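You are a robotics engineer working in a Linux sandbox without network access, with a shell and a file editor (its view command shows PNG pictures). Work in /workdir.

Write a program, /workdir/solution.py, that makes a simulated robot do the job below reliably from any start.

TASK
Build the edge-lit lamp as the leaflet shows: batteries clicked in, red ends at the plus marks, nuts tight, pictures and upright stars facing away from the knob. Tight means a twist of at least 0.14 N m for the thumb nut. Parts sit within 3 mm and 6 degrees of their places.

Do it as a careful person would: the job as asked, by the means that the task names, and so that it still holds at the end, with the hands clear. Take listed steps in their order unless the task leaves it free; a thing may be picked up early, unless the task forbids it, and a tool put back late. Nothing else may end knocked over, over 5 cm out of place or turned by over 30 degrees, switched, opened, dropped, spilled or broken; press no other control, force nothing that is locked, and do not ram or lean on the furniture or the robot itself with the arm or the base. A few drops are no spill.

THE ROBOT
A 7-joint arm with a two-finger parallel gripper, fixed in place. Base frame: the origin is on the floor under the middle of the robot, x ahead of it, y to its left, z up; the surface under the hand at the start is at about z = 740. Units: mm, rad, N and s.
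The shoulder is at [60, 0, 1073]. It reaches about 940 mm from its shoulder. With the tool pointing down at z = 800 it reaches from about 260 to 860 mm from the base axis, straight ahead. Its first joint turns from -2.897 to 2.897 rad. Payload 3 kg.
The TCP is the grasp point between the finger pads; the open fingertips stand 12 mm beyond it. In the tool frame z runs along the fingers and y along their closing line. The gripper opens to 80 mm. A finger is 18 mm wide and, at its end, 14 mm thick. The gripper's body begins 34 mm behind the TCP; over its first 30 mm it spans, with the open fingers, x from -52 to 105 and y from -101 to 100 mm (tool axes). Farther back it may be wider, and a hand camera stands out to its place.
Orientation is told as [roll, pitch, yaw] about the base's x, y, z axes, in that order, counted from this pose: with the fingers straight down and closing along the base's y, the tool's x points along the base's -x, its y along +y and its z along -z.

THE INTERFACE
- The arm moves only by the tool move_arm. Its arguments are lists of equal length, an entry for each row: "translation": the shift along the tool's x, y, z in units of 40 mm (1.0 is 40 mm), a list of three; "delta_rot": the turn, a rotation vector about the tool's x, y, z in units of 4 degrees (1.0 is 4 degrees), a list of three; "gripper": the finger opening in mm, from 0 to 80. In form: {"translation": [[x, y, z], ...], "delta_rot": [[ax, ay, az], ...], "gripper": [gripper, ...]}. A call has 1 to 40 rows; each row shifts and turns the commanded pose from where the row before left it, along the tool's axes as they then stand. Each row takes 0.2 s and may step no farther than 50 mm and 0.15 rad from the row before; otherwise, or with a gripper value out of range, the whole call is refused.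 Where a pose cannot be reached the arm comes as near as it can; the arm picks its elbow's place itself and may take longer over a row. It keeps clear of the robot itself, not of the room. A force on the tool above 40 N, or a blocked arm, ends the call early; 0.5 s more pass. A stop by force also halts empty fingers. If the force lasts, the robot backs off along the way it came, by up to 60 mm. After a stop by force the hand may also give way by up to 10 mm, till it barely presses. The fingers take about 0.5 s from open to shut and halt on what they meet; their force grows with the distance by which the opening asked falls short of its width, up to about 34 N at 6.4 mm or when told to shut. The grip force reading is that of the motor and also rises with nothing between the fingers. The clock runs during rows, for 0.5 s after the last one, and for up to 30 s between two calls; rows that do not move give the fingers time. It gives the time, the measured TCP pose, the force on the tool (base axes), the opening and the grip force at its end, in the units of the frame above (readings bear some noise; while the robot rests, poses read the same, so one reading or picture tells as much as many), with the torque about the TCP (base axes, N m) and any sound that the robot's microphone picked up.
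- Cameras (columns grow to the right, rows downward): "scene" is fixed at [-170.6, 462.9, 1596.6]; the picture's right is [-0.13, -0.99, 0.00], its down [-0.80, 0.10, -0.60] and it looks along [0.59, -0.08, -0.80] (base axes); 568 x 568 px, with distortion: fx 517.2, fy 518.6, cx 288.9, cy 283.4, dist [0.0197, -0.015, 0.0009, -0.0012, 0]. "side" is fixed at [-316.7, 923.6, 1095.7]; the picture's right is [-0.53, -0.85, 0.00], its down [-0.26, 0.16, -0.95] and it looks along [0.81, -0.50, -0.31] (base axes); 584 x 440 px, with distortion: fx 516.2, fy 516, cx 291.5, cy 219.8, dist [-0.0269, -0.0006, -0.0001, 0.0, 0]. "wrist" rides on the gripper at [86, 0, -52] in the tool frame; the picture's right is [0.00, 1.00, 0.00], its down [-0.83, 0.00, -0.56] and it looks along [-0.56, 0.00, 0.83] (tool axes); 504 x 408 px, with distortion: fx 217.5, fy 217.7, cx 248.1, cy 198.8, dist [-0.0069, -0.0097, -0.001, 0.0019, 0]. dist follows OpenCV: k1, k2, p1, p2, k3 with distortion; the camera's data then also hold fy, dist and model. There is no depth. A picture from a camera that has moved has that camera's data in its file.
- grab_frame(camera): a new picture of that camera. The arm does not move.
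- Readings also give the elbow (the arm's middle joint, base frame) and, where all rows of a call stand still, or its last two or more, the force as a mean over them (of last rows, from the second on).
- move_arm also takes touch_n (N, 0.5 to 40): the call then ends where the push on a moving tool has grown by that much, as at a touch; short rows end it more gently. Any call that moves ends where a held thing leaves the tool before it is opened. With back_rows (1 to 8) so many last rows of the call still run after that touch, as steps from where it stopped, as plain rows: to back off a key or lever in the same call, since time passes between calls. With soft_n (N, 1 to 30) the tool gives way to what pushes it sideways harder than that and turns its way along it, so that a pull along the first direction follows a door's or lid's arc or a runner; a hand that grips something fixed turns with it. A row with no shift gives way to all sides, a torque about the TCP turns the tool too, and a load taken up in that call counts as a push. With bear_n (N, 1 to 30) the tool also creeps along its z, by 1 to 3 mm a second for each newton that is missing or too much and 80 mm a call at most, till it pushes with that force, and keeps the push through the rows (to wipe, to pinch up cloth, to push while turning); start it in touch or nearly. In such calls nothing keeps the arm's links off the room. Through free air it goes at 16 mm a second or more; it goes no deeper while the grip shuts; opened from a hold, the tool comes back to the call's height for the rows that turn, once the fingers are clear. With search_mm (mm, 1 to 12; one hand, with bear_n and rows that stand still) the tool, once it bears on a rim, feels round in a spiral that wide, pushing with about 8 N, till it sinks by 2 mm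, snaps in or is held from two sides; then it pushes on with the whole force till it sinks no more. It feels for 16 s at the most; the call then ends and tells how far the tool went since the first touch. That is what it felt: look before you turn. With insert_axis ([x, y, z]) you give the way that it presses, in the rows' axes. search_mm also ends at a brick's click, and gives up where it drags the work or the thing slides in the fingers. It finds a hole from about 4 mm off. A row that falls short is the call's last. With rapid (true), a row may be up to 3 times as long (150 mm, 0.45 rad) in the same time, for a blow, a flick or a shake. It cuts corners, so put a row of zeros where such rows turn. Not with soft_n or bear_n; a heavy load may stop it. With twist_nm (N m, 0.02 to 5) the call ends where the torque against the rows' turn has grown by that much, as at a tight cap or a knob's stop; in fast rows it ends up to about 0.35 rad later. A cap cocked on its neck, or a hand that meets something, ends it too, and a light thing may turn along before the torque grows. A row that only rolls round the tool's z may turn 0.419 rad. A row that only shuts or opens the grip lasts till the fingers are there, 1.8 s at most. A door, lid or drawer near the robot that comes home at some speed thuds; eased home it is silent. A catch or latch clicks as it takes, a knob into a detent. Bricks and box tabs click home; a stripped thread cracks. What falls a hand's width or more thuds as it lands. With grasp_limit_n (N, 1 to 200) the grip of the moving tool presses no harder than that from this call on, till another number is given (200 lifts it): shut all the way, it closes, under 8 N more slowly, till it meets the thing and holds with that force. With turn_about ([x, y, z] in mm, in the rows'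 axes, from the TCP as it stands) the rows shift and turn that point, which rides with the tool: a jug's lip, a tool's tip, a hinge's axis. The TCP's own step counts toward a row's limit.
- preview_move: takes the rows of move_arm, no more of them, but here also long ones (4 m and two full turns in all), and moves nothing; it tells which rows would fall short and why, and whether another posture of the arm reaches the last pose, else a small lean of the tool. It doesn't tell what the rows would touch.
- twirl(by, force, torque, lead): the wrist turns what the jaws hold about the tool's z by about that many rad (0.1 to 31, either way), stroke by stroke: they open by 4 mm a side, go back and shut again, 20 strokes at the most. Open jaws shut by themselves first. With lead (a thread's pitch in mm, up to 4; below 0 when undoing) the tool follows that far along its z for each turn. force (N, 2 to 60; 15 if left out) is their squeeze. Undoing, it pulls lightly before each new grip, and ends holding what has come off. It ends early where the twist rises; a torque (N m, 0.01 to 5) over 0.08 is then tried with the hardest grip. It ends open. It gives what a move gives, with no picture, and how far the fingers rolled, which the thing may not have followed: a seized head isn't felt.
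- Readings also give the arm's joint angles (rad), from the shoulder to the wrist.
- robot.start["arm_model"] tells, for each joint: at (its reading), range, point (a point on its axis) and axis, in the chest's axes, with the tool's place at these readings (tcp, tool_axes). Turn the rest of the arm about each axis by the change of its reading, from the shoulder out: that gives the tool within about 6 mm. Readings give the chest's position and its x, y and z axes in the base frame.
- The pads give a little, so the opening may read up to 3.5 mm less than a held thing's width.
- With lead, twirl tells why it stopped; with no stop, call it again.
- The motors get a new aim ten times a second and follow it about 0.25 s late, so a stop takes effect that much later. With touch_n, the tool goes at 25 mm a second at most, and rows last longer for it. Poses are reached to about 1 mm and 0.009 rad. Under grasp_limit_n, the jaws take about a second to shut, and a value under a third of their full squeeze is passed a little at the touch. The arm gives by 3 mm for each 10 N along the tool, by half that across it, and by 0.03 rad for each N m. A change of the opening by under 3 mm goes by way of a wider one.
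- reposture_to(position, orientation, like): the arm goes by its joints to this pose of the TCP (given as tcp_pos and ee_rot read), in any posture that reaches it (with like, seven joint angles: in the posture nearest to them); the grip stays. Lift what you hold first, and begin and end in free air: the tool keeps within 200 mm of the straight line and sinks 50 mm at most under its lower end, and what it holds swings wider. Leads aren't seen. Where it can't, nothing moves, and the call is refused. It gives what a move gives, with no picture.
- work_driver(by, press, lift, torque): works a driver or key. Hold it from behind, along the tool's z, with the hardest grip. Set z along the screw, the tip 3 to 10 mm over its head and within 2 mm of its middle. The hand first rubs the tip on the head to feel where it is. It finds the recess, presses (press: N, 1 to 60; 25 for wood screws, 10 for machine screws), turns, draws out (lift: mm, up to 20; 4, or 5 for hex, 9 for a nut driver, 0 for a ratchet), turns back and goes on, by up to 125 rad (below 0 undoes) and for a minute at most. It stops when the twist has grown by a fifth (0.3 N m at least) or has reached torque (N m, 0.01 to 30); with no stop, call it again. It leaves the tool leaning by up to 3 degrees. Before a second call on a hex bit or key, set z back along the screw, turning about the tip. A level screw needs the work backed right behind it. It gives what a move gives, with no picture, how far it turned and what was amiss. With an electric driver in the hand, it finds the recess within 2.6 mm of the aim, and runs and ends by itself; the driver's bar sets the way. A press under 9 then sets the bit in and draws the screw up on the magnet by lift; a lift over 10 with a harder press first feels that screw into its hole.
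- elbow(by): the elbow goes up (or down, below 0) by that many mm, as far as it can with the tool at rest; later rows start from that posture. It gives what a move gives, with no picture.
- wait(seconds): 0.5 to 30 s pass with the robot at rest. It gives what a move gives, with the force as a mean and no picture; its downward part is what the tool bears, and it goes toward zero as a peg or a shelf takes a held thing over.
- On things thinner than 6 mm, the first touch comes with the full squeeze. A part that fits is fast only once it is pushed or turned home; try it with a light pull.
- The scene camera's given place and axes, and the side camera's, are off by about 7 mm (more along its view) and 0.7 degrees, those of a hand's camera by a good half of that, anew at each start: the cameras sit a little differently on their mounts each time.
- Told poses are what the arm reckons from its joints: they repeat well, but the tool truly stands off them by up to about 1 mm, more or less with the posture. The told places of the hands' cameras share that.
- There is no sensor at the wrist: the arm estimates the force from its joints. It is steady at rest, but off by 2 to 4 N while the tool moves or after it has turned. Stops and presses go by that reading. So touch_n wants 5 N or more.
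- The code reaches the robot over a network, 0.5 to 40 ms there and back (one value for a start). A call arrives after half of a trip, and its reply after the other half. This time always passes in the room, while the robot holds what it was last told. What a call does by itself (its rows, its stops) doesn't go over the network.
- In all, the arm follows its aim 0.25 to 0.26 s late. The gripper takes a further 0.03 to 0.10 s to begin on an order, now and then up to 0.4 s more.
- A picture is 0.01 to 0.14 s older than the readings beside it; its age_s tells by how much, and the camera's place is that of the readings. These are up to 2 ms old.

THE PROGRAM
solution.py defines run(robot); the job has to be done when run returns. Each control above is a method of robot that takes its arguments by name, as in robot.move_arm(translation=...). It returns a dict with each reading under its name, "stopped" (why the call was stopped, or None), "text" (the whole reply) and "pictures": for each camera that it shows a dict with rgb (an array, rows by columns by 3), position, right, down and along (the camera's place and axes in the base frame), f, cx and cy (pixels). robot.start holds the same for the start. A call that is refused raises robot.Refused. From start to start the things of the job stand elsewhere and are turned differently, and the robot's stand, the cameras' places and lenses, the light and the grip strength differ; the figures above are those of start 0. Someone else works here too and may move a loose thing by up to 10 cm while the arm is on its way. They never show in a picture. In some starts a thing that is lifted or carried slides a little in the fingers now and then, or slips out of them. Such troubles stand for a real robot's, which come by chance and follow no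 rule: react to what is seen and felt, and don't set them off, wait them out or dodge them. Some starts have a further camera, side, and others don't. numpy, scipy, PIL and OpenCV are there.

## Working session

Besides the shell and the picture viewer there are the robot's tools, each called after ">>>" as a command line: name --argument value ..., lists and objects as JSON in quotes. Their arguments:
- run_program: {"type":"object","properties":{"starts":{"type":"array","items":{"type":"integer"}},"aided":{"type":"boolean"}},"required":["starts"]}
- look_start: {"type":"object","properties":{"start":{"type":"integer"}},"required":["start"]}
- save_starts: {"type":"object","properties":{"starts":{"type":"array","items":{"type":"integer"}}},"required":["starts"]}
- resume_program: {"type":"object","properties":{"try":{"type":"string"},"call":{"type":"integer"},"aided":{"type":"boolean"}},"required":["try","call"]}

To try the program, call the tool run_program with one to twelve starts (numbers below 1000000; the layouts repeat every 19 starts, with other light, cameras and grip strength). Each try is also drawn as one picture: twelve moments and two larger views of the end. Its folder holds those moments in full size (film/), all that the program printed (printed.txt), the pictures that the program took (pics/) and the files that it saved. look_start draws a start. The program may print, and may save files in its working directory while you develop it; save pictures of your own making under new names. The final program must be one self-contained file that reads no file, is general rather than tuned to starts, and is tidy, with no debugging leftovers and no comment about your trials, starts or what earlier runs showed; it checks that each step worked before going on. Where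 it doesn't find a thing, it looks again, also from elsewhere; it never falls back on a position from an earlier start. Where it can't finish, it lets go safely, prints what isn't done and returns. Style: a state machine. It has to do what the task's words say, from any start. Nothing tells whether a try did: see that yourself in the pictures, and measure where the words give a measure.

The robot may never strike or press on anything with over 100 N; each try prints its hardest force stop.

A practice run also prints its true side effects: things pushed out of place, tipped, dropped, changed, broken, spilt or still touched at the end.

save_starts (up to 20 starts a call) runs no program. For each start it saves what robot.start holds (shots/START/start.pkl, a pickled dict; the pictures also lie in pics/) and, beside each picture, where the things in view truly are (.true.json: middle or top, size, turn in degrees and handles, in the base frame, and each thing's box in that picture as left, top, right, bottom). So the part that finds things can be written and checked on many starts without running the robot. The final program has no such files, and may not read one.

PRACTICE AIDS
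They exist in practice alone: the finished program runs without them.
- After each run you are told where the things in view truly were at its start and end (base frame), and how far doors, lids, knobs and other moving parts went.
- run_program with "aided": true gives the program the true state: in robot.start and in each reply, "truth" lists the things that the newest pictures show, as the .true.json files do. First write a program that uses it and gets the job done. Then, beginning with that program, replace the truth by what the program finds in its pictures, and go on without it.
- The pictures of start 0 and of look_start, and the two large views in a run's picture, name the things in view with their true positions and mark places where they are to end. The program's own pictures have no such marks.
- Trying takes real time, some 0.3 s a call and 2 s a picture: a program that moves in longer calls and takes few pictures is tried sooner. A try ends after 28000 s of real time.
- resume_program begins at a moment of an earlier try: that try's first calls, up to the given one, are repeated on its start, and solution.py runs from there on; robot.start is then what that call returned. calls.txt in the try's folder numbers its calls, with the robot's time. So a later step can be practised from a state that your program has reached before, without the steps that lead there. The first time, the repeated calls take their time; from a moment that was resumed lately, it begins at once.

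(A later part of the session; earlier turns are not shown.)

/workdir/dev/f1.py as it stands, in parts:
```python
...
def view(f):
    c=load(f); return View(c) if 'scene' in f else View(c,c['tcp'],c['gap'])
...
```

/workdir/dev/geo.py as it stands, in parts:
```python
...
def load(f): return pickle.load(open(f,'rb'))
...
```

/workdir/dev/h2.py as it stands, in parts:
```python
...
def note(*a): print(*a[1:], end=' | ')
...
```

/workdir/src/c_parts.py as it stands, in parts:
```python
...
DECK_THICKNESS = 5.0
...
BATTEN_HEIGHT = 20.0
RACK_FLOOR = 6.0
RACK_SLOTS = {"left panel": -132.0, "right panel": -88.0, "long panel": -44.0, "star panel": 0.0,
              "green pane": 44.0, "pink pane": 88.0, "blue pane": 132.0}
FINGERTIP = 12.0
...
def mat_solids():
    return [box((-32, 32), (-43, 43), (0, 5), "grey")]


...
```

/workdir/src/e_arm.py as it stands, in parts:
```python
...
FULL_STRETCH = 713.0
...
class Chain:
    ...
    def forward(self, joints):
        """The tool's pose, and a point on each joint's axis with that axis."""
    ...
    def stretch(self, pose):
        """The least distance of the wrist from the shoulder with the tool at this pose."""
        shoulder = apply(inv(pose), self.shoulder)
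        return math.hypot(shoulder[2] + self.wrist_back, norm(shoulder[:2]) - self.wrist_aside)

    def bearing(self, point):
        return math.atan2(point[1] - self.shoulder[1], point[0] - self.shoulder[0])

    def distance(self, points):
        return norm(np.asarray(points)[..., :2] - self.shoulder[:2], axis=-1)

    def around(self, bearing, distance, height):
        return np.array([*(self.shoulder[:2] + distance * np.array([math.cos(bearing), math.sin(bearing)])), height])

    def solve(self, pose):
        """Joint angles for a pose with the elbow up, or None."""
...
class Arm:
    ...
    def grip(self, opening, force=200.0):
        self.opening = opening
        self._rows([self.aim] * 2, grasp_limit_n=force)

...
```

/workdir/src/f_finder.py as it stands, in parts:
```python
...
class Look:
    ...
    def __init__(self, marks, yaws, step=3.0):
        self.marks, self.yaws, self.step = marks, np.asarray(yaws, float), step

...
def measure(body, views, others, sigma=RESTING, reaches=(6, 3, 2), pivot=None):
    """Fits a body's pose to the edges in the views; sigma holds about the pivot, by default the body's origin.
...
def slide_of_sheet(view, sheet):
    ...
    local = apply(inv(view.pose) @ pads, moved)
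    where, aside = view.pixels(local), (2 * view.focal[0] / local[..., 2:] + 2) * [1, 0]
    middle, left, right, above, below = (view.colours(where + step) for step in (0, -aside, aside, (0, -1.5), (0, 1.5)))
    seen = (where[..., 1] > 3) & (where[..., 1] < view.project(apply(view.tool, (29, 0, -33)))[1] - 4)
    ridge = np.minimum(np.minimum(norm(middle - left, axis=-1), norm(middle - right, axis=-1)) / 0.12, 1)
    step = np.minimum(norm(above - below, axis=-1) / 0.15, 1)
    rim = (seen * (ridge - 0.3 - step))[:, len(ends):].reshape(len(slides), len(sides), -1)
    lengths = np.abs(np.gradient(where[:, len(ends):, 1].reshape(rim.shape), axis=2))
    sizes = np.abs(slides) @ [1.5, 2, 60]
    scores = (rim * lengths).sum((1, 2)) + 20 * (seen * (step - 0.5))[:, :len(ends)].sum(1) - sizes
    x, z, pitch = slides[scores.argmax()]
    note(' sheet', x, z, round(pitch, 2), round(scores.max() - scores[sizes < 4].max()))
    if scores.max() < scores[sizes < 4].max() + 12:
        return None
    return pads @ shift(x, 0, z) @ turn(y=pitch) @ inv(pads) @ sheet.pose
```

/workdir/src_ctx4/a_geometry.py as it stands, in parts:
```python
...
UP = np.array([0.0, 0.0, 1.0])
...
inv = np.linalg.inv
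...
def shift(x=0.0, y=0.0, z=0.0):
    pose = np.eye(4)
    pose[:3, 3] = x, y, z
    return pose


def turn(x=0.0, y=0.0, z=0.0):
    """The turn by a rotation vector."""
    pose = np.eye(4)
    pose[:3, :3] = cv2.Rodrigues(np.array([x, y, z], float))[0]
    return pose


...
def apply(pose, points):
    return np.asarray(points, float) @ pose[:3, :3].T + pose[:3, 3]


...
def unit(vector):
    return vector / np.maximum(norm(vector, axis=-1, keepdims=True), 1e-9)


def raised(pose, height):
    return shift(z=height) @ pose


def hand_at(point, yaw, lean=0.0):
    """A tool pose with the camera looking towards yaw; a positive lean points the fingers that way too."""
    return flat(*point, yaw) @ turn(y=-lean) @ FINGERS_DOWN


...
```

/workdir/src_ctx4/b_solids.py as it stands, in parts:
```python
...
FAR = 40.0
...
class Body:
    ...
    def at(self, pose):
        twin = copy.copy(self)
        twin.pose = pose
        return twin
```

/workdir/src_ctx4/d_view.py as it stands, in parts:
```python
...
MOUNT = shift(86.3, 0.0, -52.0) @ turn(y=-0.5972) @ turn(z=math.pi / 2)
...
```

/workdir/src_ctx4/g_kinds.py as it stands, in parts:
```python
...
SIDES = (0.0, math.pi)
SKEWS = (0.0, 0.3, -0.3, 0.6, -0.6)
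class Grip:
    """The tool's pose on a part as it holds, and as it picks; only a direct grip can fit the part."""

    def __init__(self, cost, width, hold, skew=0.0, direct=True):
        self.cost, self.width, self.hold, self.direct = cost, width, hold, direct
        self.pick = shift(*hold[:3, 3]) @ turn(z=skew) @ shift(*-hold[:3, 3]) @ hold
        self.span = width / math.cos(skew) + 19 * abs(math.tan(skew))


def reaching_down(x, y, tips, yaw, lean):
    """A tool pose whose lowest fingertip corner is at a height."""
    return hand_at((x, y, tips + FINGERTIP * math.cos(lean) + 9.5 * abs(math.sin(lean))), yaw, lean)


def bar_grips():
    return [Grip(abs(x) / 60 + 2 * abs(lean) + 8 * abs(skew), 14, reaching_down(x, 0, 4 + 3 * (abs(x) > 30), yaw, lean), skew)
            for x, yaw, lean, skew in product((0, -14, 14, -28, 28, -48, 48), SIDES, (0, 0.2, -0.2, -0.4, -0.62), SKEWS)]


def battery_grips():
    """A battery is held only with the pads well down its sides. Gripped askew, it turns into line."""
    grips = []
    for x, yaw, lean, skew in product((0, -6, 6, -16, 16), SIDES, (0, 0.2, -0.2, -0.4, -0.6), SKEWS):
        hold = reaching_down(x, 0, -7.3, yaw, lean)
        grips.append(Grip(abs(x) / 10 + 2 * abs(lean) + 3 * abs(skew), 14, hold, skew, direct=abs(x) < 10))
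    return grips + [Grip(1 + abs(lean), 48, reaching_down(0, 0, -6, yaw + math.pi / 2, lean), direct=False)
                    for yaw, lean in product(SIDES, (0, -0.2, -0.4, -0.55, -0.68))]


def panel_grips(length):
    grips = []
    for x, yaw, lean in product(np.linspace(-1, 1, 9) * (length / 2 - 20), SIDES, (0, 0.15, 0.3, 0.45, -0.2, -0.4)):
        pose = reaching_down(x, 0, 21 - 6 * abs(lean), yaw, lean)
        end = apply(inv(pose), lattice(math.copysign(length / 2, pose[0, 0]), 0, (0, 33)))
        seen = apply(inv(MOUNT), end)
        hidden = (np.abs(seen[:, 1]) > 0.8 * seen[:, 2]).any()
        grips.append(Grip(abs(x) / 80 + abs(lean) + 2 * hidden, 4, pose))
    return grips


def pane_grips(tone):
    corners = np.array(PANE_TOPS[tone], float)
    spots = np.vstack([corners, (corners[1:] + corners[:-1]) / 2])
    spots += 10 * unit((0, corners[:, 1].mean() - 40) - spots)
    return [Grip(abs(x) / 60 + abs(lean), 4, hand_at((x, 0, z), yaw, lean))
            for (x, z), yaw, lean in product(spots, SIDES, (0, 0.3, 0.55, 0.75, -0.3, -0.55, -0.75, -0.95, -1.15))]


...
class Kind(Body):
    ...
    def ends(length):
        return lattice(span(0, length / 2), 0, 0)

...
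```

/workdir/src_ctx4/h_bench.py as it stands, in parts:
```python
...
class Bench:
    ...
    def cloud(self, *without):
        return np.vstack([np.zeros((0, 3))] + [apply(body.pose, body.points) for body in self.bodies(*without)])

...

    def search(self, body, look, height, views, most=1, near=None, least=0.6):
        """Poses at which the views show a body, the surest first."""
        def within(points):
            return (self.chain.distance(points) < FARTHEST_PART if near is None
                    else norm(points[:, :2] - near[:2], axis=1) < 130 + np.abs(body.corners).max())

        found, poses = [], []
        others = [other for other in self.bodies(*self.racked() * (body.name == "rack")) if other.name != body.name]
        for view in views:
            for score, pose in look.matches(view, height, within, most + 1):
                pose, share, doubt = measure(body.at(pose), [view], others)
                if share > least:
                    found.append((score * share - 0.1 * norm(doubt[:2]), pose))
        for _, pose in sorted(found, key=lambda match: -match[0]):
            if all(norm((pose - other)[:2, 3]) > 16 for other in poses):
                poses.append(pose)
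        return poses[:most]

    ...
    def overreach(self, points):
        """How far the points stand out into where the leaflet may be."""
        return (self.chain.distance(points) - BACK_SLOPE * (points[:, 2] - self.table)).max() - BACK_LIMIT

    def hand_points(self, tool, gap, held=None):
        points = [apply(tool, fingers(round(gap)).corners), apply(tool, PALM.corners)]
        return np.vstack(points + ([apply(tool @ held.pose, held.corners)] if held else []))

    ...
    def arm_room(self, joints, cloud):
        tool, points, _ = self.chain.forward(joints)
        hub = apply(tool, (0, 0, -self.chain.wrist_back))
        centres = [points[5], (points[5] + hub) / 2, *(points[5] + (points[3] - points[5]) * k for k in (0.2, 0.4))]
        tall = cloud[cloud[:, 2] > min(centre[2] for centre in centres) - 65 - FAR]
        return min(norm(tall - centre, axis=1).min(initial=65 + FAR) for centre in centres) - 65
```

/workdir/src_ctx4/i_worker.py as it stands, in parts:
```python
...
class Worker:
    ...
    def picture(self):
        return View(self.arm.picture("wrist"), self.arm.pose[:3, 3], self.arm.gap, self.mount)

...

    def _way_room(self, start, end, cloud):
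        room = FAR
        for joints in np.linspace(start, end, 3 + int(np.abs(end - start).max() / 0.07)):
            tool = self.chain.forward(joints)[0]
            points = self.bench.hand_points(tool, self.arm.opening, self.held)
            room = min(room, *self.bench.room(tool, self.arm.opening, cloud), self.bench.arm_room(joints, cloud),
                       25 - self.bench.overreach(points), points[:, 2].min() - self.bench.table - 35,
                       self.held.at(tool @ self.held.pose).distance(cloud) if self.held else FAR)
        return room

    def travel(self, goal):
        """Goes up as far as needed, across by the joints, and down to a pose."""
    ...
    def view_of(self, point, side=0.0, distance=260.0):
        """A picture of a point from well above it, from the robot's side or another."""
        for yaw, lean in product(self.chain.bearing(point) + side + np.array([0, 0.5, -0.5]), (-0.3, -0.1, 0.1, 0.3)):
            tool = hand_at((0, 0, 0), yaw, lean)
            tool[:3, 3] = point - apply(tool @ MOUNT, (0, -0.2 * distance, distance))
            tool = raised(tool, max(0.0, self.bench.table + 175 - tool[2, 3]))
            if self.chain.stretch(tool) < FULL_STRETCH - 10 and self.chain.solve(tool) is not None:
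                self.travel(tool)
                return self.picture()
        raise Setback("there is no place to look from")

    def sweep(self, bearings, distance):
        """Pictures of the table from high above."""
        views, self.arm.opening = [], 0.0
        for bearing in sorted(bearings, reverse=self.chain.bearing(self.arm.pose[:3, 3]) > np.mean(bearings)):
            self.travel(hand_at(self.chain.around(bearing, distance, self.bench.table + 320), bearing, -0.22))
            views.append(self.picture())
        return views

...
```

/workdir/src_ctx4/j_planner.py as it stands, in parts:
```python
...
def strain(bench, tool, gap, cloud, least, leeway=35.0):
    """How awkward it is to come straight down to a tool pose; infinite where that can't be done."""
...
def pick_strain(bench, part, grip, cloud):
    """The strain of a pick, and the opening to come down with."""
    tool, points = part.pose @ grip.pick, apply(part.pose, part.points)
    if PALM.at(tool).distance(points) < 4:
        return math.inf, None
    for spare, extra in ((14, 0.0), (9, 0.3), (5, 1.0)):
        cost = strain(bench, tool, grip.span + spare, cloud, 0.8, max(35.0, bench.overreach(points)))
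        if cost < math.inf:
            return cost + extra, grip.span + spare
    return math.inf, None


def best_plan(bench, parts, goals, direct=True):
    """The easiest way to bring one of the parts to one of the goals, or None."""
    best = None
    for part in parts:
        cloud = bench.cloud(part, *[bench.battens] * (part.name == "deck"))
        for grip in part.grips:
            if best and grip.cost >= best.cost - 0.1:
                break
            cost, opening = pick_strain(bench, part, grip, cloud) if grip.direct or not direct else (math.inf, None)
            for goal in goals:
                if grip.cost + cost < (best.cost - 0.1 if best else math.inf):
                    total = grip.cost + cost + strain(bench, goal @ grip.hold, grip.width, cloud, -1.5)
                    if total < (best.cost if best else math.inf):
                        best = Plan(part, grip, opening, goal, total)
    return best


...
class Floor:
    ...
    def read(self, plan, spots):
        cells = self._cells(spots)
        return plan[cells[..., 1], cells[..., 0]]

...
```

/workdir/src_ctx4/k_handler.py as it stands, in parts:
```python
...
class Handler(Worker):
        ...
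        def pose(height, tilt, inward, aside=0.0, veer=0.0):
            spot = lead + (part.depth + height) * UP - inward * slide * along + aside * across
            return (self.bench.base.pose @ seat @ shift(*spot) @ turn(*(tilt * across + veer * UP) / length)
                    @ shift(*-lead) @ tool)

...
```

```bash
cd /workdir; python - <<'EOF'
def sub(f, a, b, n=1):
    s = open(f).read(); assert s.count(a) >= 1, (f, a); open(f, 'w').write(s.replace(a, b, n))
sub('src/f_finder.py', '''    sizes = np.abs(slides) @ [1.5, 2, 60]
    scores = (rim * lengths).sum((1, 2)) + 20 * (seen * (step - 0.5))[:, :len(ends)].sum(1) - sizes
    x, z, pitch = slides[scores.argmax()]
    note(' sheet', x, z, round(pitch, 2), round(scores.max() - scores[sizes < 4].max()))
    if scores.max() < scores[sizes < 4].max() + 12:
        return None
''', '''    scores = ((rim * lengths).sum((1, 2)) + 20 * (seen * (step - 0.5))[:, :len(ends)].sum(1)
              - np.abs(slides) @ [1.5, 2, 60])
    x, z, pitch = slides[scores.argmax()]
    note(' sheet', x, z, round(pitch, 2), round(scores.max() - scores[(np.abs(slides) < (2.5, 2.5, 0.035)).all(1)].max()))
    if scores.max() < scores[(np.abs(slides) < (2.5, 2.5, 0.035)).all(1)].max() + 10:
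        return None
''')
g = 'src/g_kinds.py'
sub(g, '''    def __init__(self, cost, width, hold, skew=0.0, direct=True):
        self.cost, self.width, self.hold, self.direct = cost, width, hold, direct
        self.pick = shift(*hold[:3, 3]) @ turn(z=skew) @ shift(*-hold[:3, 3]) @ hold
        self.span = width / math.cos(skew) + 19 * abs(math.tan(skew))
''', '''    def __init__(self, cost, width, hold, skew=0.0, direct=True, roll=0.0):
        self.cost, self.width, self.hold, self.direct = cost, width, hold, direct
        self.span = width / math.cos(skew) + 19 * abs(math.tan(skew)) + 12 * abs(roll)
        tips = apply(hold, (0, 0, FINGERTIP))
        self.pick = shift(*tips + 12 * abs(roll) * UP) @ turn(z=skew) @ turn(x=roll) @ shift(*-tips) @ hold
''')
sub(g, '''    return [Grip(abs(x) / 60 + 2 * abs(lean) + 8 * abs(skew), 14, reaching_down(x, 0, 4 + 3 * (abs(x) > 30), yaw, lean), skew)
            for x, yaw, lean, skew in product((0, -14, 14, -28, 28, -48, 48), SIDES, (0, 0.2, -0.2, -0.4, -0.62), SKEWS)]
''', '''    """A bar is held by its upper half, so that the fingers pass its neighbours. Gripped askew, it turns into line."""
    grips = [Grip(abs(x) / 60 + 2 * abs(lean) + 8 * abs(skew), 14, reaching_down(x, 0, 8, yaw, lean), skew)
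             for x, yaw, lean, skew in product((0, -14, 14, -28, 28, -48, 48), SIDES, (0, 0.2, -0.2, -0.4, -0.62), SKEWS)]
    return grips + [Grip(2 + abs(x) / 60 + 2 * abs(lean) + 5 * abs(roll), 14, reaching_down(x, 0, 6, yaw, lean), 0, False, roll)
                    for x, yaw, lean, roll in product((0, -45, 45), SIDES, (0, -0.3, -0.55), (0.2, -0.2, 0.38, -0.38))]
''')
sub(g, '''    """A battery is held only with the pads well down its sides. Gripped askew, it turns into line."""''', '''    """A battery is held only with the pads well down its sides, or by its ends."""''')
sub(g, '''    return grips + [Grip(1 + abs(lean), 48, reaching_down(0, 0, -6, yaw + math.pi / 2, lean), direct=False)
                    for yaw, lean in product(SIDES, (0, -0.2, -0.4, -0.55, -0.68))]
''', '''    return grips + [Grip(1 + abs(lean) + 3 * abs(skew), 48, reaching_down(0, 0, -6, yaw + math.pi / 2, lean), skew, False)
                    for yaw, lean, skew in product(SIDES, (0, 0.2, -0.2, -0.3, -0.4, -0.55, -0.68), (0, 0.2, -0.2))]
''')
sub(g, "pose = reaching_down(x, 0, 21 - 6 * abs(lean), yaw, lean)", "pose = reaching_down(x, 0, 15, yaw, lean)")
sub(g, '''    spots += 10 * unit((0, corners[:, 1].mean() - 40) - spots)
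    return [Grip(abs(x) / 60 + abs(lean), 4, hand_at((x, 0, z), yaw, lean))
            for (x, z), yaw, lean in product(spots, SIDES, (0, 0.3, 0.55, 0.75, -0.3, -0.55, -0.75, -0.95, -1.15))]
''', '''    inward, leans = unit((0, corners[:, 1].mean() - 40) - spots), (0, 0.3, 0.55, 0.75, -0.3, -0.55, -0.75, -0.95, -1.15)
    return [Grip(abs(x) / 60 + abs(lean) + (10 - depth) / 4, 4, hand_at((x, 0, z), yaw, lean))
            for depth in (10, 4) for (x, z), yaw, lean in product(spots + depth * inward, SIDES, leans)]
''')
h = 'src/h_bench.py'
sub(h, '''    def search(self, body, look, height, views, most=1, near=None, least=0.6):
        """Poses at which the views show a body, the surest first."""''', '''    def ground_under(self, point):
        """The height of what a small part would lie on at a place."""
        deck = next((part for part in [*self.fitted.values(), *self.loose] if part.name == "deck"), None)
        for body, top in ((deck, DECK_THICKNESS), (self.base, 0.0), (self.mat, MAT_THICKNESS)):
            if body and body.pose is not None and (np.abs(apply(inv(body.pose), point)) < body.corners.max(0))[:2].all():
                return body.pose[2, 3] + top
        return self.table

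    def _settled(self, body, pose, view):
        """The pose at which a small part looks the same in a view, but lies on what is under it."""
        if body.name in ("base", "rack", "mat", "deck"):
            return pose
        ray = pose[:3, 3] - view.pose[:3, 3]
        return shift(*ray * (self.ground_under(pose[:3, 3]) - self.table) / ray[2]) @ pose

    def search(self, body, look, height, views, most=1, near=None, least=0.6):
        """Poses at which the views show a body, the surest first."""''')
sub(h, "pose, share, doubt = measure(body.at(pose), [view], others)", "pose, share, doubt = measure(body.at(self._settled(body, pose, view)), [view], others)")
sub('src/c_parts.py', "RACK_FLOOR = 6.0\n", "MAT_THICKNESS = 5.0\nRACK_FLOOR = 6.0\n")
sub('src/c_parts.py', '(-43, 43), (0, 5), "grey")', '(-43, 43), (0, MAT_THICKNESS), "grey")')
w = 'src/i_worker.py'
sub(w, '''    def _way_room(self, start, end, cloud):
        room = FAR
        for joints in np.linspace(start, end, 3 + int(np.abs(end - start).max() / 0.07)):
            tool = self.chain.forward(joints)[0]
            points = self.bench.hand_points(tool, self.arm.opening, self.held)
            room = min(room, *self.bench.room(tool, self.arm.opening, cloud), self.bench.arm_room(joints, cloud),
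                       25 - self.bench.overreach(points), points[:, 2].min() - self.bench.table - 35,
                       self.held.at(tool @ self.held.pose).distance(cloud) if self.held else FAR)
        return room
''', '''    def _free_room(self, joints, cloud):
        """The clearance of the arm, the hand and what it holds, on their way through the air."""
        bench, tool = self.bench, self.chain.forward(joints)[0]
        points = bench.hand_points(tool, self.arm.opening, self.held)
        return min(*bench.room(tool, self.arm.opening, cloud), bench.arm_room(joints, cloud),
                   25 - bench.overreach(points), points[:, 2].min() - bench.table - 35,
                   self.held.at(tool @ self.held.pose).distance(cloud) if self.held else FAR)

    def _way_room(self, start, end, cloud):
        return min(self._free_room(joints, cloud) for joints in np.linspace(start, end, 3 + int(np.abs(end - start).max() / 0.07)))
''')
sub(w, '''        for yaw, lean in product(self.chain.bearing(point) + side + np.array([0, 0.5, -0.5]), (-0.3, -0.1, 0.1, 0.3)):
            tool = hand_at((0, 0, 0), yaw, lean)
            tool[:3, 3] = point - apply(tool @ MOUNT, (0, -0.2 * distance, distance))
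            tool = raised(tool, max(0.0, self.bench.table + 175 - tool[2, 3]))
            if self.chain.stretch(tool) < FULL_STRETCH - 10 and self.chain.solve(tool) is not None:
                self.travel(tool)
''', '''        cloud, yaws = self.bench.cloud(), self.chain.bearing(point) + side + np.array([0, 0.5, -0.5])
        for lift, yaw, lean in product((0, 45, 90, 150), yaws, (-0.3, -0.1, 0.1, 0.3)):
            tool = hand_at((0, 0, 0), yaw, lean)
            tool[:3, 3] = point - apply(tool @ MOUNT, (0, -0.2 * distance, distance))
            tool = raised(tool, lift + max(0.0, self.bench.table + 175 - tool[2, 3]))
            joints = self.chain.solve(tool) if self.chain.stretch(tool) < FULL_STRETCH - 10 else None
            if joints is not None and self._free_room(joints, cloud) > 14:
                self.travel(tool)
''')
sub(w, '''            self.travel(hand_at(self.chain.around(bearing, distance, self.bench.table + 320), bearing, -0.22))
            views.append(self.picture())
''', '''            tool = hand_at(self.chain.around(bearing, distance, self.bench.table + 320), bearing, -0.22)
            if self.chain.solve(tool) is not None:
                self.travel(tool)
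                views.append(self.picture())
''')
p = 'src/j_planner.py'
sub(p, "cost = strain(bench, tool, grip.span + spare, cloud, 0.8, max(35.0, bench.overreach(points)))", "cost = strain(bench, tool, grip.span + spare, cloud, 0.3, max(35.0, bench.overreach(points)))")
sub(p, '''        cloud = bench.cloud(part, *[bench.battens] * (part.name == "deck"))
''', '''        cloud = bench.cloud(part)
        above = cloud[cloud[:, 2] > apply(part.pose, part.corners)[:, 2].min() + 1.5]
''')
sub(p, "pick_strain(bench, part, grip, cloud) if grip.direct", "pick_strain(bench, part, grip, above) if grip.direct")
EOF
python dev/h2.py | tail -4; python - <<'EOF'
exec(open('/workdir/dev/dv.py').read())
for i in range(19):
    s=load(f'/workdir/shots/{i}/start.pkl'); print(i, s['tcp_pos'], s['chest position'], np.array(s['chest axes'])[0], end=' ; ')
EOF
```

```text
28/v0225 star p 0.0 0.0 0.01 0 | 
29/v0276 star p -3.0 0.0 0.14 10 | SLID
29/v0284 star p 4.0 0.0 0.12 19 | SLID
30/v0224 star p -1.0 0.0 0.01 0 | 
0 [469.2, 223.9, 1027.1] [-0.1, 0.1, 1073.0] [1. 0. 0.] ; 1 [429.9, 88.3, 1084.3] [0.0, -0.0, 1073.1] [1. 0. 0.] ; 2 [129.6, 464.8, 1082.0] [0.0, 0.1, 1072.8] [1. 0. 0.] ; 3 [72.9, 555.0, 1015.0] [-0.1, 0.1, 1072.9] [1. 0. 0.] ; 4 [457.7, 102.4, 999.8] [0.1, 0.0, 1073.0] [1. 0. 0.] ; 5 [370.7, 419.4, 1013.7] [-0.1, 0.1, 1072.9] [1. 0. 0.] ; 6 [233.8, 327.3, 1054.5] [-0.1, -0.0, 1072.8] [ 1. -0.  0.] ; 7 [366.0, 318.7, 1077.1] [0.1, -0.1, 1073.1] [1. 0. 0.] ; 8 [148.2, 498.1, 1070.8] [0.1, 0.1, 1073.1] [1. 0. 0.] ; 9 [478.0, -10.2, 1049.1] [0.0, -0.1, 1073.2] [1. 0. 0.] ; 10 [322.7, 401.4, 1009.8] [-0.1, 0.0, 1072.9] [1. 0. 0.] ; 11 [432.7, 168.9, 1054.0] [-0.1, 0.1, 1073.1] [1. 0. 0.] ; 12 [413.5, 356.9, 1064.7] [0.1, 0.0, 1073.0] [1. 0. 0.] ; 13 [77.2, 446.3, 1013.3] [0.2,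 0.0, 1073.1] [1. 0. 0.] ; 14 [406.6, 173.1, 1014.8] [0.2, 0.0, 1073.1] [1. 0. 0.] ; 15 [246.2, 422.1, 1040.5] [-0.0, 0.0, 1073.0] [1. 0. 0.] ; 16 [325.8, 393.4, 1087.8] [0.0, 0.2, 1073.0] [1. 0. 0.] ; 17 [437.5, 131.8, 1052.6] [0.1, 0.0, 1073.0] [1. 0. 0.] ; 18 [319.1, 424.1, 1005.8] [0.1, 0.0, 1073.0] [1. 0. 0.] ; 
```

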